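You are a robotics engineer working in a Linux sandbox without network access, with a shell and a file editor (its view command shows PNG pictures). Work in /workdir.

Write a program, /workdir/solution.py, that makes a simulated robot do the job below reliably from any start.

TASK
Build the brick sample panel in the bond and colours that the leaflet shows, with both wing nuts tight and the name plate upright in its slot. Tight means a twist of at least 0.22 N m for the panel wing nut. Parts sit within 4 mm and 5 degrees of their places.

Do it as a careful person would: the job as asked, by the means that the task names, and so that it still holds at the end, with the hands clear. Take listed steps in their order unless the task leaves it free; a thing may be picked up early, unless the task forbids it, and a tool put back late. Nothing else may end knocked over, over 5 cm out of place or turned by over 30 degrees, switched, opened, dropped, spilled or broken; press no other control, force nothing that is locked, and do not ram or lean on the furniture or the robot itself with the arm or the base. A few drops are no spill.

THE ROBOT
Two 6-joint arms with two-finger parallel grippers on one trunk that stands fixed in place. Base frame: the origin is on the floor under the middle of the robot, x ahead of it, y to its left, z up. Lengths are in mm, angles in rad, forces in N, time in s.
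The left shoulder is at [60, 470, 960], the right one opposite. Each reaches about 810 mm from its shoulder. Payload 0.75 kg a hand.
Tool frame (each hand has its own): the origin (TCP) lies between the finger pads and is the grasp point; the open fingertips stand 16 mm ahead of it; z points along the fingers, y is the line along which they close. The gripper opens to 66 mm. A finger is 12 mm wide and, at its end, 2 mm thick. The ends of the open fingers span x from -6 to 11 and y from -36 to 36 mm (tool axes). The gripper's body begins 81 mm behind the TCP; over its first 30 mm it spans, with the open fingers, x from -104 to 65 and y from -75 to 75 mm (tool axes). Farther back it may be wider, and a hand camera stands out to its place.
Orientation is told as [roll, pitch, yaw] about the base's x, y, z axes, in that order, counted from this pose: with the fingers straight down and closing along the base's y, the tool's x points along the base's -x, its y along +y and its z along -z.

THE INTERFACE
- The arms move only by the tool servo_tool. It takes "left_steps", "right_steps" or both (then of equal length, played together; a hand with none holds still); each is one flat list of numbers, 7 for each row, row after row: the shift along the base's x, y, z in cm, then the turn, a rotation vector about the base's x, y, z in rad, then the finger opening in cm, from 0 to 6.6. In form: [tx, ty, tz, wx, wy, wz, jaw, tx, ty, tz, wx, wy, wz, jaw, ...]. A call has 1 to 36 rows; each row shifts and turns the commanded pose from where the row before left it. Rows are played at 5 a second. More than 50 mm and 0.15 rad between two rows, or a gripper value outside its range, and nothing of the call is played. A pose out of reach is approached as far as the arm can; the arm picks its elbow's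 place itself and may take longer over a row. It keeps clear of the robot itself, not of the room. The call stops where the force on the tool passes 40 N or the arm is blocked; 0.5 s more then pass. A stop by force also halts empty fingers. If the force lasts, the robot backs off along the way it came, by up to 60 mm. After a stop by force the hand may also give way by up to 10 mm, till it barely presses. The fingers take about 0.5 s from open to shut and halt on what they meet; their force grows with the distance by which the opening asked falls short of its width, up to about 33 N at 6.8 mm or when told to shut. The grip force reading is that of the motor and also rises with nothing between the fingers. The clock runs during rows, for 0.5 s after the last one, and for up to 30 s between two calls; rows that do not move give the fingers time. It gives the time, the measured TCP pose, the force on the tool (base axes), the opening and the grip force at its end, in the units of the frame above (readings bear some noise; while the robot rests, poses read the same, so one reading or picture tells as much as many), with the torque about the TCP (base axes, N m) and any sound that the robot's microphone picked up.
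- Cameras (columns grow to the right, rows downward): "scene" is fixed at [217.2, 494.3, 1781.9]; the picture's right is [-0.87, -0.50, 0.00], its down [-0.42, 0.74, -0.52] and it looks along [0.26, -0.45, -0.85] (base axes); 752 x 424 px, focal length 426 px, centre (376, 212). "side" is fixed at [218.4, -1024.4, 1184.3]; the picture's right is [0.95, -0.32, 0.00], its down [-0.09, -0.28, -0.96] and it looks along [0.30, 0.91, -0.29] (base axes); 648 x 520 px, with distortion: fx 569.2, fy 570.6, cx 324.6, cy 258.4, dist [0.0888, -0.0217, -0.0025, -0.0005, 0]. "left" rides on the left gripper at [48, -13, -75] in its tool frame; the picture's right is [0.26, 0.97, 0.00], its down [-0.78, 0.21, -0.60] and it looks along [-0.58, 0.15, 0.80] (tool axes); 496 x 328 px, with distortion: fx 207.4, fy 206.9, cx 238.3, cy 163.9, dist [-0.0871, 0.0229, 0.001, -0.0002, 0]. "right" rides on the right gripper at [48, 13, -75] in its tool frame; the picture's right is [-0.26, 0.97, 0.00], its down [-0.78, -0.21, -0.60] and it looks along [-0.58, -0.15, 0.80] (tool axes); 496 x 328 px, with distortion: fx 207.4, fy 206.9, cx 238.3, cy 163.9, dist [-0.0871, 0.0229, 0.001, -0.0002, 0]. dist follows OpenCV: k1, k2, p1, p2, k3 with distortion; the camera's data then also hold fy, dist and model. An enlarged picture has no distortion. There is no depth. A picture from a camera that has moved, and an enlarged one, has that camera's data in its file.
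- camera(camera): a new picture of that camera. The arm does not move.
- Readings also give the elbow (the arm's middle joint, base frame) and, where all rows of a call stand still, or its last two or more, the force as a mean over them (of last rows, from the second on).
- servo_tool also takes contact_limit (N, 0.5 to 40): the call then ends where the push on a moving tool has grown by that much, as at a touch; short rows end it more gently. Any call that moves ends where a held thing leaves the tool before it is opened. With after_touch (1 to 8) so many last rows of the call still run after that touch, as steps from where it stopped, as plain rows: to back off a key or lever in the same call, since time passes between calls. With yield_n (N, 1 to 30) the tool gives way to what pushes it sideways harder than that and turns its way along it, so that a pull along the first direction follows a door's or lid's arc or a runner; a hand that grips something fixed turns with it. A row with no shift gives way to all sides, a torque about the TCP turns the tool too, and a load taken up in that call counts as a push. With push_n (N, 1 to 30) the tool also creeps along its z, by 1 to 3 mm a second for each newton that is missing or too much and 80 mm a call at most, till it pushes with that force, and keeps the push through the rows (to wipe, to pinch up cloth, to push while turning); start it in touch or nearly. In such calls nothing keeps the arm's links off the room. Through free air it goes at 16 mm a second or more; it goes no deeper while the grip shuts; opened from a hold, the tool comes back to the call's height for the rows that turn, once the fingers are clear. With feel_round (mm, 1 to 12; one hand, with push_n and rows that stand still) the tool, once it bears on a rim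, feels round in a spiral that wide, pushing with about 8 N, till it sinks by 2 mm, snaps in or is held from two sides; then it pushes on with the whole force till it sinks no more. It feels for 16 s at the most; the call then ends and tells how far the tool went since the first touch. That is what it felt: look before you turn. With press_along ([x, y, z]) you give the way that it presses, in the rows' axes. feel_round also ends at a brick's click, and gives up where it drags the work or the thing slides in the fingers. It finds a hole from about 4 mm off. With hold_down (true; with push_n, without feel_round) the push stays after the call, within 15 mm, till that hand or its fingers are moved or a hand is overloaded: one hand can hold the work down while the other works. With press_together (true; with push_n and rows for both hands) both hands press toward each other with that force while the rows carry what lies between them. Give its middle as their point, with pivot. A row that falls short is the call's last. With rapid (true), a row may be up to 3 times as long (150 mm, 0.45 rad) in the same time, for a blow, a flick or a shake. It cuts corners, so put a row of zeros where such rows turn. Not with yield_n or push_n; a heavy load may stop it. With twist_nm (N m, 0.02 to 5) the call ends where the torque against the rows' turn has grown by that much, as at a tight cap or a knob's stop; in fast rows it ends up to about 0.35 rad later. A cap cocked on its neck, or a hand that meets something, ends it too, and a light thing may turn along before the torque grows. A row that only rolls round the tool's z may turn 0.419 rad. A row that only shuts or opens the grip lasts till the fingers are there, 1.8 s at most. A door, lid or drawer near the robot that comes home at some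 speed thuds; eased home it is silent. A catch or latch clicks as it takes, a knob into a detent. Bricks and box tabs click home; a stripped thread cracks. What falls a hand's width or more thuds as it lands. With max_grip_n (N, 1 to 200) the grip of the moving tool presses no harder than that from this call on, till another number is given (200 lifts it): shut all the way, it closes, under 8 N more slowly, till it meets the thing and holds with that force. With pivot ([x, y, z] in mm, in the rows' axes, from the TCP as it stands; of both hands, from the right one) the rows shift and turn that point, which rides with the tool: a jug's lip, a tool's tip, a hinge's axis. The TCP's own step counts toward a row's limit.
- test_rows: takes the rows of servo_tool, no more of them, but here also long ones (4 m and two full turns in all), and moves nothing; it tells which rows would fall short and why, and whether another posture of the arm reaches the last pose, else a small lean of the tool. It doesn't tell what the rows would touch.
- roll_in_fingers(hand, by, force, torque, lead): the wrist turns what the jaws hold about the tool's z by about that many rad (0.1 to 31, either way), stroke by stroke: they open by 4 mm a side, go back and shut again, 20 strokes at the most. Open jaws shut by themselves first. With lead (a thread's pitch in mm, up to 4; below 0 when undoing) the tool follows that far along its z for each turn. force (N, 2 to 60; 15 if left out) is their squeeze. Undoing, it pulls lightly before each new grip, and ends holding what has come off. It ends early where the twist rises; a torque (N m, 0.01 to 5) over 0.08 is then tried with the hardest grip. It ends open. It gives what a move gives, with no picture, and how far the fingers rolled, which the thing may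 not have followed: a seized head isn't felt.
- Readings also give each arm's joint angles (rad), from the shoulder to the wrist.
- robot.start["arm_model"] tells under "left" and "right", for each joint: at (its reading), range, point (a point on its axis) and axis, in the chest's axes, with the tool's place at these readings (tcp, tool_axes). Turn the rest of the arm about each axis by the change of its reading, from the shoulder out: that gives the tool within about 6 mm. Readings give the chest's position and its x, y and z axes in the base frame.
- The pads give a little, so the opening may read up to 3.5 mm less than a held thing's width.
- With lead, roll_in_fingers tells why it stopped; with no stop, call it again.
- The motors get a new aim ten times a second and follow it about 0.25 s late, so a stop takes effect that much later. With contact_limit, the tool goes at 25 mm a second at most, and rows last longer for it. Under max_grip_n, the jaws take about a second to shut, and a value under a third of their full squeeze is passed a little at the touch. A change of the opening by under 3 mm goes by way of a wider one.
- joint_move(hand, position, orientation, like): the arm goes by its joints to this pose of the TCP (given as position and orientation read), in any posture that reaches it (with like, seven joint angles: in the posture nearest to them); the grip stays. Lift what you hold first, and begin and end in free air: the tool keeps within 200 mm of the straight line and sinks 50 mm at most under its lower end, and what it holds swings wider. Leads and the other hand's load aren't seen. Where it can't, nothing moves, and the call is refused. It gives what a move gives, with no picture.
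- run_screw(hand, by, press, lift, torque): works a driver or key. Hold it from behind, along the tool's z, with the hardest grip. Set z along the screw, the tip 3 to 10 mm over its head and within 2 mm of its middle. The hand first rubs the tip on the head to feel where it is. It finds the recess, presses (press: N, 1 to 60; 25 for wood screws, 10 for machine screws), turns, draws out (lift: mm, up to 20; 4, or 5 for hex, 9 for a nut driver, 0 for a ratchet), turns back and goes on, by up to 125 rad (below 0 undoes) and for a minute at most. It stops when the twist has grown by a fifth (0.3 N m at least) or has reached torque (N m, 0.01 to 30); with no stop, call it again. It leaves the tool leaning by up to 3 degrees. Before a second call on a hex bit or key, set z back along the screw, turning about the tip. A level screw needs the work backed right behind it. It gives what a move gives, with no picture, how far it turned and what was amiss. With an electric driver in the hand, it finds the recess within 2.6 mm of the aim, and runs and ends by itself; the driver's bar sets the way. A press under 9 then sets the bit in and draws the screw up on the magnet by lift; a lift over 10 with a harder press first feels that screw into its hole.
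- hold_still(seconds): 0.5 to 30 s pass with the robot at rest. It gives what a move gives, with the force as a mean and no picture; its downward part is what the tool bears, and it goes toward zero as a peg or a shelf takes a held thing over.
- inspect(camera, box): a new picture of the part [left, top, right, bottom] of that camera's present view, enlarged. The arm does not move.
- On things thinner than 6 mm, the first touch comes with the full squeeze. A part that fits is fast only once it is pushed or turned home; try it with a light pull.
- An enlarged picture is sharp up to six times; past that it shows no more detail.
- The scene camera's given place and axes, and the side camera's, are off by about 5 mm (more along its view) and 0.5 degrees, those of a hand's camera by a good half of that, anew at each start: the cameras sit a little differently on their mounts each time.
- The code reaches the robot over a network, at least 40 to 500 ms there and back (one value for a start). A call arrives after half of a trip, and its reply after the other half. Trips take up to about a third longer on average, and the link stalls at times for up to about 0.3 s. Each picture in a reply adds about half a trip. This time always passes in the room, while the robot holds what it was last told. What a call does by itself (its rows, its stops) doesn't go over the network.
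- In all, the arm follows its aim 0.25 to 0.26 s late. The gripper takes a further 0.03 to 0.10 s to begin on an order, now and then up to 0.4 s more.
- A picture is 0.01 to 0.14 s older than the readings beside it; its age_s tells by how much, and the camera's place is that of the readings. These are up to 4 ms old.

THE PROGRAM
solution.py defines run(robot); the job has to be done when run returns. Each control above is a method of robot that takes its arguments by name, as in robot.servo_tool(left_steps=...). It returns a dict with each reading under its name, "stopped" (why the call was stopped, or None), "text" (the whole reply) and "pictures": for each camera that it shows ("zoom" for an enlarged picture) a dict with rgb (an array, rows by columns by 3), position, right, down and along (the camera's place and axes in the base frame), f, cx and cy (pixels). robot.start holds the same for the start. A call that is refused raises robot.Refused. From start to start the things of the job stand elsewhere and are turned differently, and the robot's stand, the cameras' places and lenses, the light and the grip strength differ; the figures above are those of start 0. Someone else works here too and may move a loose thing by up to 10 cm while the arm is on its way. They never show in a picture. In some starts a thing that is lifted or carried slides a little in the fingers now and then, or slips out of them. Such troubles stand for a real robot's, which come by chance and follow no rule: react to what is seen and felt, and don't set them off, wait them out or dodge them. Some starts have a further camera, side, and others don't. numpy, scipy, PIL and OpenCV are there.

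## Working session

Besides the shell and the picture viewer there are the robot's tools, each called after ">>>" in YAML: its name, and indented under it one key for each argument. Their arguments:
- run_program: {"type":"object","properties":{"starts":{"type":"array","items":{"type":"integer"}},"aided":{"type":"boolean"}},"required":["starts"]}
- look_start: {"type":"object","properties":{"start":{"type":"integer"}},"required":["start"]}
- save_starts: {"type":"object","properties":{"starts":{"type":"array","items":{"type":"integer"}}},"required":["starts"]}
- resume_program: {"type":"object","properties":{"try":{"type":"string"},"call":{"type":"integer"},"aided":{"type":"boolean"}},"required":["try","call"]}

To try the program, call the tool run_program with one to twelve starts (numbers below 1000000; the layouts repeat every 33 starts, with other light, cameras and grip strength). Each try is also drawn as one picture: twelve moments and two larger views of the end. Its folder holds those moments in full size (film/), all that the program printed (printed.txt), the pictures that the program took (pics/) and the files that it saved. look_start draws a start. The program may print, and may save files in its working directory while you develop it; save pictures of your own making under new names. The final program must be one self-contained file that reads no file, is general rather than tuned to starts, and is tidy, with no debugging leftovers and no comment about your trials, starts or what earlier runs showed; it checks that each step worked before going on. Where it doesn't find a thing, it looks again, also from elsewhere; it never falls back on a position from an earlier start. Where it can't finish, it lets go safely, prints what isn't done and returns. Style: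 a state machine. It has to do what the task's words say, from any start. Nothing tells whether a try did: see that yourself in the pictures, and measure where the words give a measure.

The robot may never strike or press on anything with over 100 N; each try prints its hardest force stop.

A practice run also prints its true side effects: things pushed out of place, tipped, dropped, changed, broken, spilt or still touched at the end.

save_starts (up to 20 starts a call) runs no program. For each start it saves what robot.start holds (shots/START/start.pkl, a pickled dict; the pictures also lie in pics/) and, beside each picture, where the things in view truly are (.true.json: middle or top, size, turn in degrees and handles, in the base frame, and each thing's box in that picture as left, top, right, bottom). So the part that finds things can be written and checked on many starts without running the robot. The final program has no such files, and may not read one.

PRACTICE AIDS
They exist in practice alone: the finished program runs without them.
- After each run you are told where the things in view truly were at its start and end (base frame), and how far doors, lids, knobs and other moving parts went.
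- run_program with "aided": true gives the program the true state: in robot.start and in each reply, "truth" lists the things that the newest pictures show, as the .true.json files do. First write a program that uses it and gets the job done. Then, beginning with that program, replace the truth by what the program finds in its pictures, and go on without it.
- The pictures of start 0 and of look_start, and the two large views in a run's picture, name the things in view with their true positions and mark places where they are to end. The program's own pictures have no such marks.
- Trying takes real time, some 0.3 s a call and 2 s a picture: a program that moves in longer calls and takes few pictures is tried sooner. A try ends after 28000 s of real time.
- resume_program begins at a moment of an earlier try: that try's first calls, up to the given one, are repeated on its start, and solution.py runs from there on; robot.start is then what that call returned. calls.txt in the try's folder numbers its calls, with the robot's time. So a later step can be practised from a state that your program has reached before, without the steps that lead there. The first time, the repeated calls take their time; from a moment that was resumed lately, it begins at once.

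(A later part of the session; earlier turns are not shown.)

```bash
cd /workdir && cat src/60_moves.py src/62_survey.py src/65_handling.py src/68_step.py
```

```text
# Poses and looks that the skills share
def pointing(azimuth,lean,roll=0.):
    """The tool's axes when it leans from straight down toward an azimuth; without roll it closes level, its camera below."""
    return rz(azimuth)@ry(-lean)@DOWN@rz(roll)
def tool_with(R,local,point):
    """The tool pose with axes R that has this point of the tool's frame at a point of the base frame."""
    return frame(R,point-R@np.array(local,float))
def back(T,distance): return T@frame(p=-distance*EZ)
FINGERTIP=np.array([(TIP_X0+TIP_X1)/2,0,TIP_Z])
def shows(hand,T,points):
    """How badly a shut hand at tool pose T sees these points: the share that is hidden or near the picture's rim."""
    lens,eye=hand.world.lenses[hand.name],T@hand.camera.local
    around=(np.reshape(points,(-1,1,3))+np.vstack([10*np.eye(3),-10*np.eye(3)])).reshape(-1,3); rays=around-eye[:3,3]
    scene=[(finger.shape,T) for finger in hand.fingers]+[(body.shape,body.pose) for body in hand.world.things]
    hidden=cast(scene,eye[:3,3],rays)[0]<1-40/norm(rays)
    return np.mean(hidden|~lens.inside(lens.project(eye,around),20))
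def viewpoint(hand,points,wish,keep_off):
    """A clear tool pose with the camera near the place wish and with a free view of these points."""
    random,options,rated,room=np.random.default_rng(2),[],[],hand.clearance(0)
    for _ in range(600):
        eye=wish+random.normal(0,random.uniform(5,60),3); sight=unit(np.reshape(points,(-1,3)).mean(0)-eye)
        R=pointing(np.arctan2(sight[1],sight[0])+random.normal(0,0.5),np.arccos(-sight[2])+random.normal(0,0.5),random.normal(0,0.5)+random.choice([0,1.57,-1.57]))
        T=tool_with(R,hand.camera.local[:3,3],eye)
        q=hand.joints_for(T) if (R@hand.camera.local[:3,2])@sight>0.8 else None
        if q is not None: options.append((norm(eye-wish)/50+0.5*np.abs(q-hand.q).max()+2*max(0,0.35-q[4]),len(options),T,q))
    for cost,_,T,q in sorted(options):
        if rated and cost>min(rated)[0]: break
        cost+=6*shows(hand,T,points)
        if (not rated or cost<min(rated)[0]) and room(q)>25 and not in_the_way(hand,keep_off,q): rated.append((cost,len(rated),T))
    if not rated: raise Trouble(f'the {hand.name} hand finds no place to look from')
    return min(rated)[2]
def azimuth_to(hand,point):
    d=point-shoulder(hand.side); return np.arctan2(d[1],d[0])
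def middle_of(thing): return apply(thing.pose,thing.shape.middle)
def home(hand): return frame(pointing(-0.5*hand.side,0.3,-hand.side*np.pi/2+0.5*hand.side),[330,350*hand.side,1030])
def parked(hand):
    """A pose in which the arm hides none of the table from the scene camera."""
    return frame(pointing(-0.8*hand.side,1.,0.6*hand.side),[185,170*hand.side,1035])
def at_home(hand): return norm(hand.pose[:3,3]-home(hand)[:3,3])<20
def in_the_way(hand,postures,q=None):
    own=hand.filling()(hand.q if q is None else q)
    return any(room_between(own,balls)<30 for balls in postures)
def room_needed(hand,poses,bare=False): return [hand.filling(None,bare)(q) for q in map(hand.joints_for,poses) if q is not None]
def make_room(hand,poses):
    """Sends the other hand home if it is near these poses."""
    if in_the_way(hand.other,room_needed(hand,poses)): hand.other.travel(home(hand.other))
def watch(hand,points,wish,keep_off):
    """Brings a hand's camera near the place wish, with a free view of these points, unless it is as good as there."""
    if norm(hand.camera.pose[:3,3]-wish)>100 or hand.jaw or shows(hand,hand.pose,points)>0.15 or in_the_way(hand,keep_off):
        hand.travel(viewpoint(hand,points,wish,keep_off),0)
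# Finding the things of the job, at the start and whenever one is not where it was
STOCK=collections.Counter(('base','leaflet','plate','nut','nut')+('rail',)*len(COURSES)+sum(COURSES,()))
def missing(world): return STOCK-collections.Counter(thing.kind for thing in world.things)
def family(kind): return kind.split()[0]
def hue_due(kind): return dict(base='grey',leaflet='grey',rail='grey',plate='yellow',nut='yellow').get(family(kind),kind.split()[-1])
def resting_poses(kind,fallen):
    """The poses in which a thing may rest on the table, as at the base frame's origin."""
    high=shape_of(kind).high; most=0.6 if kind in ('base','leaflet') else np.pi/2
    rests=[np.eye(4)]*(kind!='plate')+[frame(ry(np.pi/2),high[0]*EZ)]*(fallen and family(kind) in ('full','half','plate'))
    return [place(0,0,TABLE_Z,yaw)@rest for rest in rests for yaw in np.linspace(-most,most,int(2*most*high[1]/4.5)+1,endpoint=False)]
def within(thing,point,axes=slice(3)):
    at=apply(inverse(thing.pose),point); return ((at>thing.shape.low)&(at<thing.shape.high))[axes].all()
def has_room(world,shape,pose):
    """Whether a model in this pose would be on the table and hardly reach into the known things."""
    middle,spared=apply(pose,shape.middle),[thing for thing in world.things if thing.kind in ('table','holder')]
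    if not within(world.table,pose[:3,3],slice(2)): return False
    if not len(shape.balls): return True
    if any(within(thing,middle) for thing in world.things if thing not in spared): return False
    planes=world.obstacles(spared); outside=(planes[:,:,:3]@apply(pose,shape.balls[:,:3]).T+planes[:,:,3:]).max(1)
    return (shape.balls[:,3]-outside).max()<6
def spot(world,name,view,fallen):
    """Searches a picture for the things that are missing, the large ones first, and adds those that it shows."""
    eye=world.cameras[name].pose; grid=apply(world.table.pose,np.mgrid[-360:260:20,-600:601:20,0:1].reshape(3,-1).T)
    grid=grid[view.inside(view.project(eye,grid))&((grid-eye[:3,3])@eye[:3,2]>0),:2]; found=[]
    if len(grid)<20: return
    search=Search(view,eye,grid.min(0),grid.max(0))
    def rate(model,pose):
        scene=world.scene()+[(shape_of(model),pose)]
        hue=hue_of(view,eye,scene,len(scene)-1) if has_room(world,*scene[-1]) else None
        kind=next((kind for kind in missing(world) if family(kind)==family(model) and hue_due(kind)==hue),None)
        if kind is None: return 0,None,pose
        scene[-1]=shape_of(kind if ' ' in kind else model),pose
        score,match,pose=agreement(view,eye,scene,len(scene)-1,lying(2,120/shape_of(model).high[1],pose))
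        return score*(match>0.3),kind,pose
    for model in ('base','leaflet','rail','full buff','half buff','plate in holder','plate','nut'):
        def wanted(): return family(model) in map(family,missing(world))
        poses=resting_poses(model,fallen)
        rated=[rate(model,pose) for pose in search.candidates(shape_of(model),poses,80)] if wanted() and poses else []
        while wanted():
            rated=sorted((entry for entry in rated if entry[0]>2),key=lambda entry:-entry[0])
            if not rated: break
            score,kind,pose=rate(model,rated.pop(0)[2])
            if score<=2: continue
            if rated and score<0.9*rated[0][0]: rated.append((score,kind,pose)); continue
            score,kind,pose=max((rate(model,slid) for slid in slides(pose,min(100,0.6*shape_of(model).high[1]))),key=lambda entry:entry[0])
            if score>2: found+=take_in(world,kind,model,pose,name,view); dbg.say('found',kind,pose[:3,3],yaw_of(pose)/DEG,score)
    if found: world.learn(name,view,found)
def slides(pose,reach):
    """A pose, and others up to reach from it along the thing's length, where only its ends tell them apart."""
    return [pose@place(0,y,0) for y in sorted(np.arange(-(reach//6),reach//6+1)*6,key=abs)]
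def take_in(world,kind,model,pose,name,view):
    if model=='plate in holder':
        world.things=[thing for thing in world.things if thing.kind!='holder']
        holder=world.add_seen(model,pose,name,view); holder.kind='holder'
        return [holder,world.add(kind,frame(p=HOLDER_FLOOR*EZ),doubt_of((0.4,0.7,0.2),(0.1,2,0.4)),holder)]
    thing=world.add_seen(kind,pose,name,view)
    if kind=='base': world.base=thing; world.table.parent,world.table.offset=thing,np.eye(4)
    return [thing]
def loose(world,kinds):
    """The things of these kinds that are neither built in nor held."""
    holders=[thing for thing in world.things if thing.kind=='holder']
    return [thing for thing in world.things if thing.kind in kinds and thing is not world.base and (thing.parent is None or thing.parent in holders)]
def review(world,name,view,fallen):
    """Learns from a picture and searches it for the things that are missing or that it does not bear out."""
    if world.learn(name,view)<0.4 and name!='scene' and world.base is not None: return
    doubtful=[thing for thing in loose(world,STOCK) if thing.match is not None and thing.match<0.27]
    hues=[hue_of(view,world.cameras[name].pose,world.scene(),world.things.index(thing)) for thing in doubtful]
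    dbg.say('doubtful',*[(thing.kind,f'{thing.match:.2f}',hue) for thing,hue in zip(doubtful,hues)])
    world.things=[thing for thing in world.things if thing not in doubtful]
    if missing(world): spot(world,name,view,fallen)
    for thing,hue in zip(doubtful,hues):
        if hue in (None,hue_due(thing.kind)) and missing(world)[thing.kind]: world.things.append(thing)
def survey(world):
    """Looks over the table with the scene camera, and with the hands' cameras at the start and while something is missing."""
    first=world.base is None
    for name in ('right','left'): world.hands[name].travel(parked(world.hands[name]),0)
    review(world,'scene',world.mosaic(list(itertools.product((310,830),(-570,530),(TABLE_Z,TABLE_Z+60))),1.3),not first)
    for name,x,y in (('left',480,300),('left',660,300),('right',500,-420),('right',560,-100)):
        if first or missing(world):
            hand=world.hands[name]; points=[[x+dx,y+dy,TABLE_Z+20] for dx in (-150,0,150) for dy in (-110,110)]
            hand.travel(viewpoint(hand,points,[min(x-130,420),0.9*y,1150],[]),0); review(world,name,world.picture(name),not first)
    dbg.say('missing',dict(missing(world)))
    if world.base is None: raise Trouble("the panel's base is not found")
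# Picking things up, putting them down and passing them on. A grip is the tool's pose in the thing's frame.
LIFT,BERTH=70.,11.
MASS={'full':0.42,'half':0.21,'rail':0.25,'plate':0.03,'nut':0.03}
def top_grip(height,depth,tilt,camera_side,along=0.):
    """A grip that closes across a thing from above, tilted along it."""
    return tool_with(rx(tilt)@rz(-camera_side*np.pi/2)@DOWN,FINGERTIP,np.array([0,along,height-depth]))
def closing_axis(grip): return int(np.argmax(np.abs(grip[:3,1])*[2,1,1]))
def width_in(thing,grip): return (thing.shape.high-thing.shape.low)[closing_axis(grip)]
def skew_of(grip): return np.arccos(min(1,abs(grip[closing_axis(grip),1])))
def pad_cover(thing,grip):
    """The least and the greatest y, in the tool's frame, of what lies of a thing between the pads."""
    grid=np.meshgrid(*(np.linspace(a,b,int((b-a)/1.5)+2) for a,b in zip(thing.shape.low,thing.shape.high)),sparse=True)
    x,y,z=(sum(row[axis]*grid[axis] for axis in range(3))+row[3] for row in inverse(grip)[:3])
    covered=y[(z<TIP_Z+2)&(np.abs(x-FINGERTIP[0])<7.4+0.17*(TIP_Z-z))]
    return (covered.min(),covered.max()) if len(covered) else (0.,0.)
def jaw_for(thing,grip):
    if skew_of(grip)<4*DEG: return min(OPEN,width_in(thing,grip)+14)
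    return min(OPEN,2*np.abs(pad_cover(thing,grip)).max()+8)
def pad_doubt(grip,shift,turn):
    """The doubt of a held thing that may have slid along the pads and turned on them by so much."""
    across=np.arange(3)==closing_axis(grip)
    return doubt_of(np.where(across,0.3,shift),np.where(across,turn,0.7))
def shut_on(hand,thing,grip):
    """Shuts the fingers on a thing, which rides with the hand from now on; the pads square it up as far as friction lets them."""
    hand.grip(0); dbg.state(hand,'shut')
    width,skew=width_in(thing,grip),skew_of(grip)
    if not 0.85*width-2<hand.gap<(width+20*np.sin(skew))/np.cos(skew)+2.5: raise Trouble(f'the {thing.kind} is not between the fingers')
    local=inverse(hand.pose)@thing.pose; normal=local[:3,closing_axis(grip)]*np.sign(local[1,closing_axis(grip)])
    turn=unit(np.cross(normal,EY))*np.arccos(min(1,normal[1])); poses=[]
    far_edge=apply(local,thing.shape.high*[1,0,1]+apply(grip,FINGERTIP)*EY)
    for part in np.linspace(1,0,1 if skew<4*DEG or width<5 else 2+int(skew/(8*DEG))):
        held=turned(local,rotation(part*turn),far_edge)
        poses.append(shifted(held,-np.mean(pad_cover(thing,inverse(held)))*EY))
    thing.put(hand.pose@poses[0],pad_doubt(grip,1.2+10*skew,1.2),hand); hand.load=MASS[family(thing.kind)]
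    return poses
def has_lost(hand): return hand.held is not None and hand.gap<0.4*width_in(hand.held,inverse(hand.held.local))
def let_go(hand,pose,doubt,parent=None):
    hand.held.put(pose,doubt,parent); hand.load=0.
def room_to_pick(hand,thing,pose,grip,lift=LIFT):
    T=pose@grip; return hand.room_at([T,back(T,30),back(T,60),shifted(T,lift*EZ)],jaw_for(thing,grip),[thing],berth=BERTH)
def rated_grips(hand,thing,pose,grips):
    """Those of the grips in which a thing can be picked up from a pose, with their costs; the best first."""
    rooms=[room_to_pick(hand,thing,pose,grip) for grip in grips]
    return sorted([(0.5*rank-min(room,2),grip) for rank,(room,grip) in enumerate(zip(rooms,grips)) if room>-4],key=lambda rated:rated[0])
def skew_grip(hand,thing):
    """For a thing that is too far or too hemmed in for a square grip: the least skew one that hooks its far top edge, or None."""
    high,mass=thing.shape.high,MASS[family(thing.kind)]; aside=min(high[1]-6,15/mass)
    def grip_of(v,camera_side):
        tilt,tip,twist,along=v; R=rz(twist)@ry(-tip)@top_grip(0,0,tilt,camera_side)[:3,:3]
        grip=tool_with(R,FINGERTIP-(8+max(0,high[2]/8-10*tip))*EZ,high*[1,0,1]+along*EY)
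        return grip@frame(p=np.mean(pad_cover(thing,grip))*EY)
    def cost(v,camera_side):
        grip=grip_of(v,camera_side); T=thing.pose@grip; beyond=norm(back(T,WRIST_TO_TCP)[:3,3]-shoulder(hand.side))-592
        room=hand.room_at([T,back(T,35)],jaw_for(thing,grip),[thing],0.3,BERTH) if beyond<8 else -np.inf
        return 0.1*np.arccos(abs(grip[0,1]))/DEG+0.05*mass*abs(v[3])+0.1*abs(v[0])+0.2*max(0,beyond)-np.clip(room,-30,4)
    limits=[(-1.1,1.1),(0,0.95),np.array([-1,1])*min(0.5,26/high[1]),(-aside,aside)]
    found=[(differential_evolution(cost,limits,(side,),maxiter=22,popsize=9,seed=1,polish=False),side) for side in (1,-1)]
    best,side=min(found,key=lambda result:result[0].fun); dbg.say('skew',best.x*[57,57,57,1],side,best.fun)
    return grip_of(best.x,side) if best.fun<8 else None
def pick(hand,thing,grip,way_out=()):
    """Picks a thing up; way_out holds shifts that first free it from where it sits."""
    world=hand.world
    def target(distance=0): return back(thing.pose@grip,distance)
    make_room(hand,[target(),target(80)]); dbg.say('pick',thing.kind,hand.name,thing.pose[:3,3],'z',grip[:3,2],'skew',skew_of(grip)/DEG)
    hand.travel(target(60),jaw_for(thing,grip)); confirm(hand,thing); dbg.true(thing,'seen')
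    hand.move(target(30),step=25); world.look(hand.name); hand.settle(target(30),tolerance=1.2)
    hand.move(target(),step=15); hand.settle(target(),tolerance=1.5,tries=1); dbg.say('miss',difference(target(),hand.pose)[:3])
    poses=shut_on(hand,thing,grip)
    if way_out: hand.move(*(shifted(hand.pose,shift) for shift in way_out),step=5,touch=True); dbg.state(hand,'out')
    for _ in range(3):
        why=hand.move(lifted(hand) if skew_of(grip)<25*DEG else back(hand.pose,60),step=20)
        if has_lost(hand): raise Trouble(f'the {thing.kind} has left the fingers')
        if not why: break
    else: raise Trouble(why)
    if len(poses)>1:
        views={hand.name:world.picture(hand.name),'scene':world.picture('scene',middle_of(thing),2*thing.shape.high[1]+80)}
        world.locate(thing,[hand.pose@pose for pose in poses],doubt_of((2,2,4),4),views); dbg.true(thing,'skew held'); dbg.say('skew',skew_of(inverse(thing.local))/DEG,thing.match)
def lifted(hand):
    """The tool's pose straight above, or a little nearer where the arm would be stretched too far."""
    toward=unit((shoulder(hand.side)-hand.pose[:3,3])*[1,1,0])
    poses=[shifted(hand.pose,LIFT*EZ+nearer*toward) for nearer in range(0,30,3)]
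    return next((T for T in poses if (q:=hand.joints_for(T)) is not None and hand.allows(q,JOINT_MARGIN/2)),poses[-1])
def confirm(hand,thing):
    """Makes sure, from the hand that hovers over it, that a thing still is where it was."""
    world=hand.world; view=world.picture(hand.name); world.locate(thing,slides(thing.pose,min(30,0.6*thing.shape.high[1])),lying(1.5,0.7,thing.pose),{hand.name:view})
    hue=hue_of(view,hand.camera.pose,world.scene(),world.things.index(thing)); dbg.say('confirm',thing.match,hue)
    if thing.match<(0.15 if hue in (None,hue_due(thing.kind)) else 0.3):
        world.things.remove(thing)
        raise Trouble(f'the {thing.kind} is not where it was')
def is_free(planes,thing,pose,room):
    """Whether a thing in this pose would have so much room to the solids with these planes."""
    balls=thing.shape.balls; outside=(planes[:,:,:3]@apply(pose,balls[:,:3]).T+planes[:,:,3:]).max(1)
    return (outside-balls[:,3]).min()>room
def free_spots(hand,thing):
    """Poses in which a thing would stand on the table clear of all others, those between the arms first."""
    world=hand.world; planes=world.obstacles([thing,world.table]); edge=apply(world.table.pose,world.table.shape.low)[0]
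    spots=sorted(itertools.product(edge+np.arange(30,270,10),range(-400,381,20)),key=lambda spot:np.hypot(spot[0]-400,spot[1]))
    return (pose for pose in (place(x,y,TABLE_Z) for x,y in spots) if is_free(planes,thing,pose,14))
def can_put(hand,thing,grip,spot):
    return hand.room_at([spot@grip,back(spot@grip,50),shifted(spot@grip,40*EZ)],jaw_for(thing,grip),[thing],berth=BERTH)>-2
def put_down(hand,spot):
    world,thing=hand.world,hand.held
    def at(height): return shifted(spot,height*EZ)@inverse(thing.local)
    make_room(hand,[at(0),at(80)]); hand.travel(at(25)); thing.loosen(pad_doubt(inverse(thing.local),2,2))
    world.look(hand.name); world.look('scene',spot[:3,3],1.2*thing.shape.high[1]*2+100); dbg.true(thing,'to put')
    hand.settle(at(12),tolerance=1.5,tries=2); hand.move(at(2),at(-2.5),step=6,touch=True)
    jaw=jaw_for(thing,inverse(thing.local)); let_go(hand,place(*thing.pose[:2,3],TABLE_Z,yaw_of(thing.pose)),lying(2,1))
    hand.grip(jaw); hand.move(back(hand.pose,50),step=20,touch=True); world.look(hand.name); dbg.true(thing,'put')
def set_aside(hand,suits):
    """Puts the held thing down on a free spot, if it can be on one that suits."""
    thing=hand.held; spots=[spot for spot in itertools.islice(free_spots(hand,thing),80) if can_put(hand,thing,inverse(thing.local),spot)]
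    if not spots: raise Trouble(f'there is no place to put the {thing.kind} down')
    put_down(hand,next(filter(suits,spots),spots[0]))
def fetch(hand,things,grips,any_grips):
    """Gets one of the things into a hand in one of the grips. If none lies right for that, one is first set down where it does."""
    for _ in range(3):
        ways=[(*rated,thing) for thing in things for rated in rated_grips(hand,thing,thing.pose,grips)]
        if ways:
            _,grip,thing=min(ways,key=lambda way:way[0])
            pick(hand,thing,grip)
            return thing
        giver,thing,grip=way_to_bring(hand.world,things,any_grips); pick(giver,thing,grip)
        set_aside(giver,lambda spot:rated_grips(hand,thing,spot,grips))
        if giver is not hand: giver.travel(home(giver))
    raise Trouble(f'no {things[0].kind} comes within reach of the {hand.name} hand')
def way_to_bring(world,things,any_grips):
    """A hand, one of the things and a grip with which it can be brought to a free spot between the arms."""
    pairs=sorted(itertools.product(world.hands.values(),things),key=lambda pair:norm(pair[1].pose[:3,3]-shoulder(pair[0].side)))
    for hand,thing in pairs:
        spots=list(itertools.islice(free_spots(hand,thing),3))
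        for _,grip in rated_grips(hand,thing,thing.pose,any_grips(hand)):
            if any(can_put(hand,thing,grip,spot) for spot in spots): return hand,thing,grip
    for hand,thing in pairs[:2]:
        grip=skew_grip(hand,thing)
        if grip is not None: return hand,thing,grip
    raise Trouble(f'no {things[0].kind} can be reached')
def hand_over(giver,spot,grip):
    """The giver shows what it holds at the pose spot, and the other hand takes it in this grip."""
    world,taker,thing=giver.world,giver.other,giver.held; given=inverse(thing.local)
    def target(distance=0): return back(thing.pose@grip,distance)
    jaw=jaw_for(thing,grip)+12; taker.travel(back(spot@grip,110),jaw); giver.travel(spot@given); taker.move(target(70)); thing.loosen(pad_doubt(given,2,1.5))
    world.look(giver.name); world.look(taker.name); world.look('scene',middle_of(thing),2*thing.shape.high[1]+60); dbg.true(thing,'shown')
    taker.move(target(35)); world.look(taker.name); taker.settle(target(35),tolerance=1.2)
    taker.move(target(),step=15); taker.settle(target(),tolerance=1.5,tries=2); dbg.say('miss',difference(target(),taker.pose)[:3]); world.look(giver.name)
    shut_on(taker,thing,grip); giver.load=0.; thing.loosen(doubt_of(0.5,1.2))
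    giver.grip(jaw_for(thing,given)+5); giver.move(back(giver.pose,60),step=20); world.look(giver.name); world.look(taker.name); dbg.true(thing,'taken')
# What all steps of the job have in common
class Step:
    """A part is fetched, fitted and checked; one that does not sit right is mended."""
    def __init__(self,world,kind,name):
        self.world,self.kind,self.name=world,kind,name
        self.hand=self.part=None; self.mends=self.troubles=0; self.below=[]
    def stock(self):
        things=loose(self.world,[self.kind])
        if not things: raise Trouble(f'no {self.kind} is found')
        return things
    def look(self):
        """Looks at the part's place with the other hand's camera, enlarged, and with the own; the better match counts."""
        self.world.look(self.hand.other.name,*self.focus()); match=self.part.match or 0
        self.world.look(self.hand.name); self.part.match=max(match,self.part.match or 0)
    def find(self):
        """Looks for the fitted part, if need be again from nearby; one that is not seen near its place is forgotten."""
        self.look()
        if self.part.match<0.3:
            middle=self.focus()[0]; watch(self.hand.other,middle,middle+[-190,-100*self.hand.side,120],[])
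            self.part.loosen(doubt_of(4,(2,10,2))); self.look()
        if self.part.match<0.3:
            self.world.things.remove(self.part)
            raise Trouble(f'{self.name} is not in its place')
    def misfit(self):
        """How far the middle of the part is from its place, and how far the part is turned."""
        seat=self.seat(); turn=difference(seat,self.part.pose)[3:]
        return middle_of(self.part)-apply(seat,self.part.shape.middle),turn
    def passable(self):
        """Whether the part is within the job's limits, though it did not pass the stricter check."""
        shift,turn=self.misfit()
        return norm(shift)<4.5 and norm(turn)<5.5*DEG
    def mend(self): """Without a remedy of its own, a step is only checked again."""
```

```bash
cd /workdir && cat src/70_slips.py src/72_rails.py src/74_plate.py
```

```text
# Laying a slip. The panel is too far away to set one down upright: it lands leaning, with its near lower edge
# against the near lip, and the near finger then stands it up.
SLIP_DEPTH,SLIP_JAW,RAISING_JAW,HOVER=15.,34.,28.,66.
def leaning(seat,lean,x,y=0.,z=0.):
    """A slip's pose when it leans toward the robot and has its near lower edge at x, y, z from its seat."""
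    return seat@frame(ry(-lean),(x,y,z))@frame(p=SLIP_THICK/2*EX)
def raising(seat,grip,lean,more):
    """Tool poses and openings with which the near fingertip stands a leaning slip up, while the tool leans more."""
    corner=np.array([TIP_X0 if grip[2,0]>0 else TIP_X1,0,TIP_Z]); _,y,z=apply(grip,corner); poses=[]
    parts=np.array([0,0.1,0.25,0.45,0.65,0.85,1]); jaws=np.interp(parts,[0,0.45],[SLIP_THICK+1,RAISING_JAW])
    for part,jaw in zip(parts,jaws):
        R=(leaning(seat,lean+more*part,0)@grip)[:3,:3]; height=z+(SLIP_HEIGHT-12-z)*part
        point=apply(leaning(seat,lean*(1-part)+2*DEG*part,-10.5),[-SLIP_THICK/2,y,height])
        poses.append(tool_with(R,corner-np.sign(grip[0,1])*jaw/2*EY,point))
    return poses,jaws
def way_to_lay(hand,seat,grip):
    """The least lean at which a slip in this grip can be landed, the lean for coming in, and the tool's further lean."""
    def clear(lean,heights): return hand.room_at([leaning(seat,lean,-9,0,z)@grip for z in heights],SLIP_THICK+4)>5
    def stands(lean,more):
        steps,_=raising(seat,grip,lean,more)
        return hand.room_at([steps[3],steps[-1],back(steps[-1],35)],SLIP_JAW)>4
    for lean in np.arange(12,49,2)*DEG:
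        if clear(lean,[0]) and clear(lean-DEG,[0]):
            high=next((lean+extra for extra in np.arange(0,25,2)*DEG if all(clear(lean+extra*part,[HOVER*part]) for part in (1,0.65,0.3))),None)
            more=next((more for more in np.arange(0,17,4)*DEG if stands(lean,more)),None)
            if high is not None and more is not None: return lean,high,more
    return None
def slip_grips(hand,most=70):
    return [top_grip(SLIP_HEIGHT,SLIP_DEPTH,-hand.side*tilt,-hand.side*camera_side) for tilt in np.arange(0,most+1,10)*DEG for camera_side in (1,-1)]
def grips_to_lay(hand,seat):
    """Grips in which a slip can be laid on its seat, the best first, and the least lean that they need."""
    rated=[]
    for number,grip in enumerate(slip_grips(hand,50)):
        way=way_to_lay(hand,seat,grip)
        if way: rated.append((np.dot(way,[1,0.2,0.2])+0.12*abs(grip[1,2])+4*DEG*(number%2),number,way[0],grip))
    return [grip for *_,grip in sorted(rated)],min([lean for _,_,lean,_ in rated],default=np.inf)
def course_floor(course): return CHANNEL_FLOOR+course*(SLIP_HEIGHT+WEB)

class SlipStep(Step):
    """A course is laid from the left; each slip is slid against the one before it, and the last comes down along its rod."""
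    def __init__(self,world,course,number):
        kinds=COURSES[course]; lengths=[2*shape_of(kind).high[1] for kind in kinds]
        super().__init__(world,kinds[number],f'the {kinds[number]} slip {number+1} of course {course+1}')
        self.z,self.last=course_floor(course),number==len(kinds)-1; self.grip=self.way=None
        self.y,self.toward,self.aside=ROD_Y-4-sum(lengths[:number])-lengths[number]/2,1,4+2*number
        if self.last: self.y,self.toward,self.aside=4-ROD_Y+lengths[number]/2,-1,-2
    def seat(self): return self.world.base.pose@place(0,self.y,self.z)
    def fetch(self):
        things=self.stock(); options=[]
        for hand in self.world.hands.values():
            grips,lean=grips_to_lay(hand,self.seat()); at_hand=any(thing.pose[1,3]*hand.side>0 for thing in things)
            options.append((lean-8*DEG*at_hand,hand.side,hand,grips)); dbg.say(hand.name,'lean',lean/DEG)
        *_,self.hand,grips=min(options)
        self.part=fetch(self.hand,things,grips,slip_grips)
    def plan(self):
        self.grip=inverse(self.part.local); self.way=way_to_lay(self.hand,self.seat(),self.grip)
        if self.way is None: raise Trouble(f'the {self.kind} slip cannot be laid in this grip')
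        dbg.say('lean',np.array(self.way)/DEG)
    def at(self,x,y,z):
        """The tool's pose when the slip's near lower edge is at x, z from the seat and y beyond it."""
        return leaning(self.seat(),np.interp(z,[0,HOVER],self.way[:2]),x,self.toward*y,z)@inverse(self.part.local)
    def edge(self):
        """The x, y and z of both ends of the slip's near lower edge."""
        ends=[[-SLIP_THICK/2,y,0] for y in (self.part.shape.low[1],self.part.shape.high[1])]
        return apply(inverse(self.seat())@self.part.pose,ends).T
    def focus(self): return apply(self.seat(),[-15,0,40]),1.2*FULL
    def watch(self,poses):
        middle,end=self.focus()[0],self.part.shape.high[1]
        points=middle+[[0,y,z] for y in (-end,0,end) for z in (0,60)]
        watch(self.hand.other,points,middle+[-190,-170*self.hand.side,150],room_needed(self.hand,poses))
    def fit(self):
        hand=self.hand; self.plan(); self.watch([self.at(-6,0,z) for z in (0,72,140)])
        hand.travel(self.at(-8,-max(self.aside,3),HOVER+4)); self.part.loosen(pad_doubt(inverse(self.part.local),2,1.5)); self.look(); dbg.true(self.part,'hover')
        self.plan(); self.enter(); hand.move(self.at(-8,-self.aside,9),step=15,touch=True)
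        self.look(); dbg.true(self.part,'low'); dbg.say('edge',self.edge()); self.land(); self.stand_up()
    def enter(self):
        """Lowers the slip beside its neighbour; the last of a course has to find its gap."""
        hand=self.hand
        for attempt in range(4):
            hand.settle(self.at(-8,-max(self.aside,1),HOVER),tolerance=1.2,tries=2)
            if not self.last: return
            hand.move(*(self.at(-8,attempt-self.aside,z) for z in (HOVER-2,SLIP_HEIGHT-18)),step=9,touch=True)
            self.part.loosen(pad_doubt(inverse(self.part.local),1,1.5)); self.world.look(hand.other.name); dbg.say('gap',self.edge())
            if self.edge()[2].max()<SLIP_HEIGHT-7: return
        raise Trouble(f'the {self.kind} slip does not go into its gap')
    def land(self):
        """Sets the near lower edge down in the channel and draws it against the near lip."""
        depth,pull,way_in=4,11,[self.at(-8,3,7)]
        for _ in range(4):
            self.hand.move(*way_in,self.at(-9,2,1-depth),self.at(-pull,2,-depth),step=4,touch=True)
            x,_,z=self.edge(); dbg.say('landed',self.edge(),depth,pull); dbg.snap(self.world,self.hand.other.name,middle_of(self.part),250); dbg.true(self.part)
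            if z.mean()<1.7 and x.max()<-9: return
            if z.mean()<1.7: pull,way_in=pull+1.2,[]
            elif x.min()<-11.5: pull,way_in=pull-1,[self.at(-7,2,4)]
            else: depth,way_in=depth+3,[]
    def stand_up(self):
        hand=self.hand; lean,_,more=self.way; steps,_=raising(self.seat(),inverse(self.part.local),lean,more)
        let_go(hand,self.seat(),doubt_of((2,1.5,1),(0.3,6,0.4)),self.world.base)
        here=hand.pose; ahead=shifted(here,2*here[:3,1]*np.sign(here[0,1]))
        hand.play([hand.joints_for(T) for T in (here,here,ahead,ahead)],[0,24,24,24],touch=True)
        hand.play([hand.joints_for(T) for T in steps[2:]],[RAISING_JAW+1]*5,touch=True)
        hand.move(back(hand.pose,35),step=15,jaw=SLIP_JAW)
    def check(self):
        self.find(); shift,turn=self.misfit(); dbg.true(self.part,'stood'); dbg.say('rel',shift,turn/DEG,self.part.match)
        return (np.abs(shift)<[2.5,3,1.8]).all() and norm(turn)<3.5*DEG and (self.last or shift[1]>-1.8)
    def mend(self):
        """The far finger tips the slip back between the fingers, and it is lifted a little and landed anew."""
        hand,slip,seat,grip=self.hand,self.part,self.seat(),self.grip; along=self.misfit()[0][1]; lean,_,more=self.way
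        behind=tool_with((leaning(seat,lean+more,0)@grip)[:3,:3],FINGERTIP+np.sign(grip[0,1])*21*EY,apply(slip.pose,[17,0,50]))
        held=leaning(seat,lean+4*DEG,-9.5,along); deep=back(held@grip,-7); self.watch([behind,back(behind,60)])
        hand.travel(back(behind,25),42,ignore=[slip]); hand.settle(back(behind,25),tolerance=1.5,tries=2); hand.move(behind,step=10)
        poses=between(behind,deep,4,1); hand.play([hand.joints_for(T) for T in poses],np.linspace(40,24,len(poses)),touch=True)
        hand.move(held@grip,step=4,touch=True); slip.put(hand.pose@inverse(grip),doubt_of(1,1)); shut_on(hand,slip,grip)
        slip.loosen(pad_doubt(grip,2,1.5)); hand.move(self.at(-7,-2,12)); self.look(); dbg.true(slip,'again'); self.land(); self.stand_up()
# Threading a rail. One hand lifts it from the table, the other takes it over from the front, with
# a level tool, sets one hole after the other on its rod and lets it down.
RAIL_HEIGHT=WEB+2*LIP
HOLES=np.array([[0,ROD_Y,LIP],[0,-ROD_Y,LIP]])
ROD_TIPS=np.array([[0,ROD_Y,ROD_TOP],[0,-ROD_Y,ROD_TOP]])
def rail_grips(hand,places):
    """Grips from above, at these distances from the middle toward the hand's side."""
    return [top_grip(RAIL_HEIGHT,RAIL_HEIGHT-1-5.4*np.sin(tilt),-hand.side*tilt,-hand.side*camera_side,along*hand.side)
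        for along in places for tilt in np.array([30,40,45,20,10])*DEG for camera_side in (1,-1)]
def draw_near(giver,rail,grips):
    """Draws a rail over the table, by a fingertip in its channel, till the giver can pick it up in one of the grips."""
    world=giver.world; planes=world.obstacles([rail,world.table])
    def moved(distance): return rail.pose@place(-distance,0,0)
    def at(x,z): return tool_with(pointing(0.7*azimuth_to(hand,rail.pose[:3,3]),lean),[TIP_X1,0,TIP_Z],apply(rail.pose,[x,0,LIP+WEB+z]))
    free=itertools.takewhile(lambda distance:is_free(planes,rail,moved(distance),5),range(30,171,15))
    distance=next((distance for distance in free if rated_grips(giver,rail,moved(distance-20),grips)),None)
    if distance is None: return
    for hand,lean in itertools.product((giver,giver.other),np.arange(25,51,5)*DEG):
        if hand.room_at([at(3,40),at(3,3),at(-9-distance,3),at(-distance,40)],0,[rail],berth=BERTH)>3: break
    else: return
    make_room(hand,[at(3,40),at(-distance,40)]); hand.travel(at(3,40),0); confirm(hand,rail); hand.settle(at(3,12),tolerance=1.5,tries=2); dbg.say('pick','DRAW',hand.name,distance,lean/DEG)
    hand.move(at(3,-3),at(-9-distance,-3),at(-6-distance,0),step=12,touch=True); dbg.state(hand,'drawn'); hand.move(at(-distance,40),step=15)
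    poses=[moved(part) for part in np.arange(distance,-4,-5)]; rail.put(poses[0],lying(2,1))
    views={hand.name:world.picture(hand.name),'scene':world.picture('scene',middle_of(rail),RAIL_LENGTH)}
    world.locate(rail,poses,lying(3,2),views); dbg.true(rail,'drawn')
def front_grip(hand,depth):
    return tool_with(pointing(-20*DEG*hand.side,np.pi/2,hand.side*np.pi/2),FINGERTIP,np.array([depth-RAIL_WIDTH/2,-2*hand.side,RAIL_HEIGHT/2]))
def over_rods(base,offsets):
    """A rail's pose when its left and right holes lie at these offsets from the rods' tips."""
    left,right=ROD_TIPS+offsets; y=unit(left-right)
    return base.pose@tool_with(axes(EZ-y*y[2],y),HOLES[0],left)
def hole_offsets(base,rail): return apply(inverse(base.pose)@rail.pose,HOLES)-ROD_TIPS
def thread(hand,seat,deep):
    """Puts the held rail on the rods, the far hole first, and lets it drop on its seat; deep tells of a grip over its whole width."""
    world,rail,watcher=hand.world,hand.held,hand.other; far=int(hand.side>0); tips=apply(world.base.pose,ROD_TIPS)
    def offsets(at_far,at_near): return np.outer(np.roll([at_far,at_near],far),EZ)
    def at(offsets): return over_rods(world.base,offsets)@inverse(held)
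    def look(both):
        world.look(watcher.name,tips[far],130)
        if both: world.look('scene',tips[1-far],150)
        dbg.say('holes',hole_offsets(world.base,rail))
    held=rail.local; lowest=(inverse(world.base.pose)@seat())[2,3]+LIP-ROD_TOP+(40 if deep else 13)
    watch(watcher,tips,tips[far]+[-150,70*watcher.side,70],room_needed(hand,[hand.pose]+[shifted(at(offsets(10,24)),[x,0,0]) for x in (0,-60,-120)]))
    hand.travel(at(offsets(25,39))); rail.loosen(pad_doubt(inverse(held),1.5,1))
    for _ in range(2):
        look(True); held=rail.local; hand.settle(at(offsets(6,20)),apply(held,HOLES),0.8,3)
    for hole,aim in ((far,offsets(-7,9)),(1-far,np.maximum(offsets(-12,-9),lowest))):
        for _ in range(6):
            hand.move(at(aim),step=4,turn=0.02,touch=True); rail.loosen(doubt_of(0.3,(1,0.4,0.2))); look(hole!=far)
            seen=hole_offsets(world.base,rail)[hole]
            if seen[2]<-3: break
            aim[hole,:2]-=seen[:2]*[1,hole==far]
        else: raise Trouble('a hole of the rail does not go on its rod')
    hand.move(at(offsets(lowest,lowest)),step=12,touch=True); dbg.state(hand,'low'); dbg.true(rail)
    let_go(hand,seat(),doubt_of((1,1,3),(0.6,2,0.2)),world.base); hand.send([hand.aim]*4,np.linspace(18,52 if deep else 19,4))
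    here=shifted(hand.pose,-10*deep*EZ); hand.move(back(here,28),back(here,50),step=7,touch=True)

class RailStep(Step):
    def __init__(self,world,course,slips):
        super().__init__(world,'rail',f'the rail on course {course+1}'); self.below=slips
        self.z,self.deep=course_floor(course)+SLIP_HEIGHT-LIP,course<len(COURSES)-1
    def seat(self): return self.world.base.pose@place(0,0,self.z)
    def focus(self): return self.seat()[:3,3],RAIL_LENGTH
    def fetch(self):
        self.hand=self.world.hands['right' if self.seat()[1,3]<0 else 'left']; giver=self.hand.other
        rail,grips=min(self.stock(),key=lambda rail:rail.pose[0,3]),rail_grips(giver,[40])
        for _ in range(2):
            if not rated_grips(giver,rail,rail.pose,grips): draw_near(giver,rail,grips)
        self.part=fetch(giver,[rail],grips,lambda hand:rail_grips(hand,[0,25,50,70]))
        hand_over(giver,place(480,20*self.hand.side,960),front_grip(self.hand,RAIL_WIDTH+2 if self.deep else 11))
    def fit(self): thread(self.hand,self.seat,self.deep)
    def check(self):
        self.find(); shift,turn=self.misfit(); dbg.true(self.part,'seated'); dbg.say('rel',shift,turn/DEG,self.part.match)
        return norm(shift)<3.5 and norm(turn)<4*DEG
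# The name plate. The panel leaves no room for an upright hand, so the plate goes into the mouth of its slot
# leaning and with one corner first; the near finger then stands it up, and it drops in.
PLATE_DIP,FORK=4*DEG,14.
def plate_grips(hand,tilts,along,depth):
    return [top_grip(PLATE_HEIGHT,depth,-hand.side*tilt*DEG,-hand.side*camera_side,along*hand.side) for tilt in tilts for camera_side in (1,-1)]
def pick_from_holder(hand,plate):
    """Takes the plate with the least lean that reaches it, and draws it out along that lean."""
    for lean,upright in itertools.product(np.array([0,5,10,12,14,17])*DEG,plate_grips(hand,(30,25,35),36,10)):
        grip=turned(upright,ry(-lean),(PLATE_HEIGHT-6)*EZ); T=plate.pose@grip
        if hand.room_at([T,back(T,30),back(T,60),shifted(T,20*EZ)],jaw_for(plate,grip),[plate],0.3)>2:
            return pick(hand,plate,grip,[plate.pose[:3,:3]@[-(14+z)*np.tan(lean),0,z] for z in (2,18)])
    raise Trouble('the name plate cannot be reached')

class PlateStep(Step):
    """The hand on the holder's side passes the plate to the other one, which reaches the slot better."""
    def __init__(self,world):
        super().__init__(world,'plate','the name plate'); self.lean=self.grip=None
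    def seat(self): return self.world.base.pose@place(SLOT_X,0,FOOT_THICK)
    def leaning(self,lean,x,y,z,dip=0.):
        """The plate's pose when its near lower corner on the right is at x, y, z from the right end of the slot's mouth."""
        return self.seat()@frame(ry(-lean)@rx(dip),(x,y-SLOT_LENGTH/2,z+SLOT_TOP-FOOT_THICK))@frame(p=(PLATE_THICK/2,PLATE_LENGTH/2,0))
    def at(self,x,y,z,dip): return self.leaning(self.lean,x,y,z,dip)@inverse(self.part.local)
    def corners(self):
        """The x, y and z of both near lower corners, in the same measure."""
        ends=[[-PLATE_THICK/2,y,0] for y in (-PLATE_LENGTH/2,PLATE_LENGTH/2)]
        return (apply(inverse(self.seat())@self.part.pose,ends)-[0,-SLOT_LENGTH/2,SLOT_TOP-FOOT_THICK]).T
    def least_lean(self,grip):
        for lean in np.arange(14,37,2)*DEG:
            poses=[self.leaning(lean,*at)@grip for at in ((2,6,25,PLATE_DIP),(2,6,-4,PLATE_DIP),(-4,-2,-6),(FORK/2-3+34*np.sin(lean),1,-5))]
            if self.hand.room_at(poses,FORK+4,[self.part])>3: return lean
        return np.inf
    def fetch(self):
        self.hand,self.part=self.world.hands['right'],self.stock()[0]; hand,giver,plate=self.hand,self.hand.other,self.part
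        pick_from_holder(giver,plate); spot=frame(ry(-15*DEG),(450,0,850)); shown=room_needed(giver,[spot@inverse(plate.local)],True)
        def fits(grip): return all(room_between(own,balls)>4 for own in room_needed(hand,[spot@grip]) for balls in shown)
        hand_over(giver,spot,min(plate_grips(hand,(20,15,25,30),28,13),key=lambda grip:self.least_lean(grip)+(not fits(grip))))
    def focus(self): return apply(self.seat(),[0,0,30]),170
    def fit(self):
        hand=self.hand; self.lean=self.least_lean(inverse(self.part.local)); dbg.say('lean',self.lean/DEG)
        if self.lean==np.inf: raise Trouble('the name plate cannot be set in with this grip')
        middle=apply(self.seat(),[0,0,25]); points=middle+[[0,y,z] for y in (-50,0,50) for z in (0,40)]
        watch(hand.other,points,middle+[-130,130,110],room_needed(hand,[self.at(2,6,z,PLATE_DIP) for z in (0,60,120)]))
        hand.travel(self.at(2,6,25,PLATE_DIP))
        for _ in range(3):
            self.part.loosen(pad_doubt(inverse(self.part.local),2,1.5)); self.look(); dbg.true(self.part,'hover')
            hand.settle(self.at(2,6,6,PLATE_DIP),tolerance=1,tries=3); self.look()
            if self.land(): return self.stand_up()
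            hand.move(self.at(0,3,15,PLATE_DIP),step=6,touch=True)
        raise Trouble('the name plate does not go into its slot')
    def land(self):
        """Draws the low corner into the slot and against its end, and then lets the other corner down."""
        hand=self.hand
        hand.move(self.at(2,6,-3,PLATE_DIP),self.at(-4,6,-6,PLATE_DIP),step=3,touch=True); dbg.say('corner',self.corners()); dbg.state(hand); dbg.snap(self.world,hand.other.name,middle_of(self.part),150)
        hand.move(self.at(-4,-4,-6,PLATE_DIP),step=3,touch=True); dbg.say('slid',self.corners()); dbg.state(hand)
        hand.move(self.at(-4,-3,-7,-0.5*DEG),step=3,turn=0.02,touch=True); dbg.say('level',self.corners()); dbg.state(hand)
        self.part.loosen(pad_doubt(inverse(self.part.local),1,1.5)); self.look(); x,_,z=self.corners(); dbg.say('seen',self.corners()); dbg.true(self.part)
        return z.max()<0.3 and x.min()>-5
    def fork(self,x,jaw):
        """The tool's pose with the tip of the near pad at x from the near face of the plate in its place."""
        corner=np.array([TIP_X0 if self.grip[2,0]>0 else TIP_X1,0,TIP_Z]); R=(self.leaning(self.lean,0,0,0)@self.grip)[:3,:3]
        return tool_with(R,corner-np.sign(self.grip[0,1])*jaw/2*EY,apply(self.seat(),[x-PLATE_THICK/2,apply(self.grip,corner)[1],PLATE_HEIGHT-9]))
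    def stand_up(self):
        hand=self.hand; self.grip=inverse(self.part.local); here=hand.pose; ahead=shifted(here,3*here[:3,1]*np.sign(here[0,1]))
        let_go(hand,self.seat(),doubt_of((1,1,2),(1.5,5,0.5)),self.world.base)
        hand.play([hand.joints_for(T) for T in (here,ahead,ahead)],[5,FORK,FORK],touch=True); dbg.snap(self.world,hand.other.name,middle_of(self.part),150)
        hand.move(self.fork(0,FORK),step=3,touch=True); dbg.say('miss',difference(self.fork(0,FORK),hand.pose)[:3]); dbg.snap(self.world,hand.other.name,middle_of(self.part),150)
        hand.move(back(hand.pose,35),step=12,touch=True)
    def check(self):
        self.find(); shift,turn=self.misfit(); dbg.true(self.part,'stood'); dbg.say('rel',shift,turn/DEG,self.part.match)
        return norm(shift)<3 and norm(turn)<3.5*DEG
```

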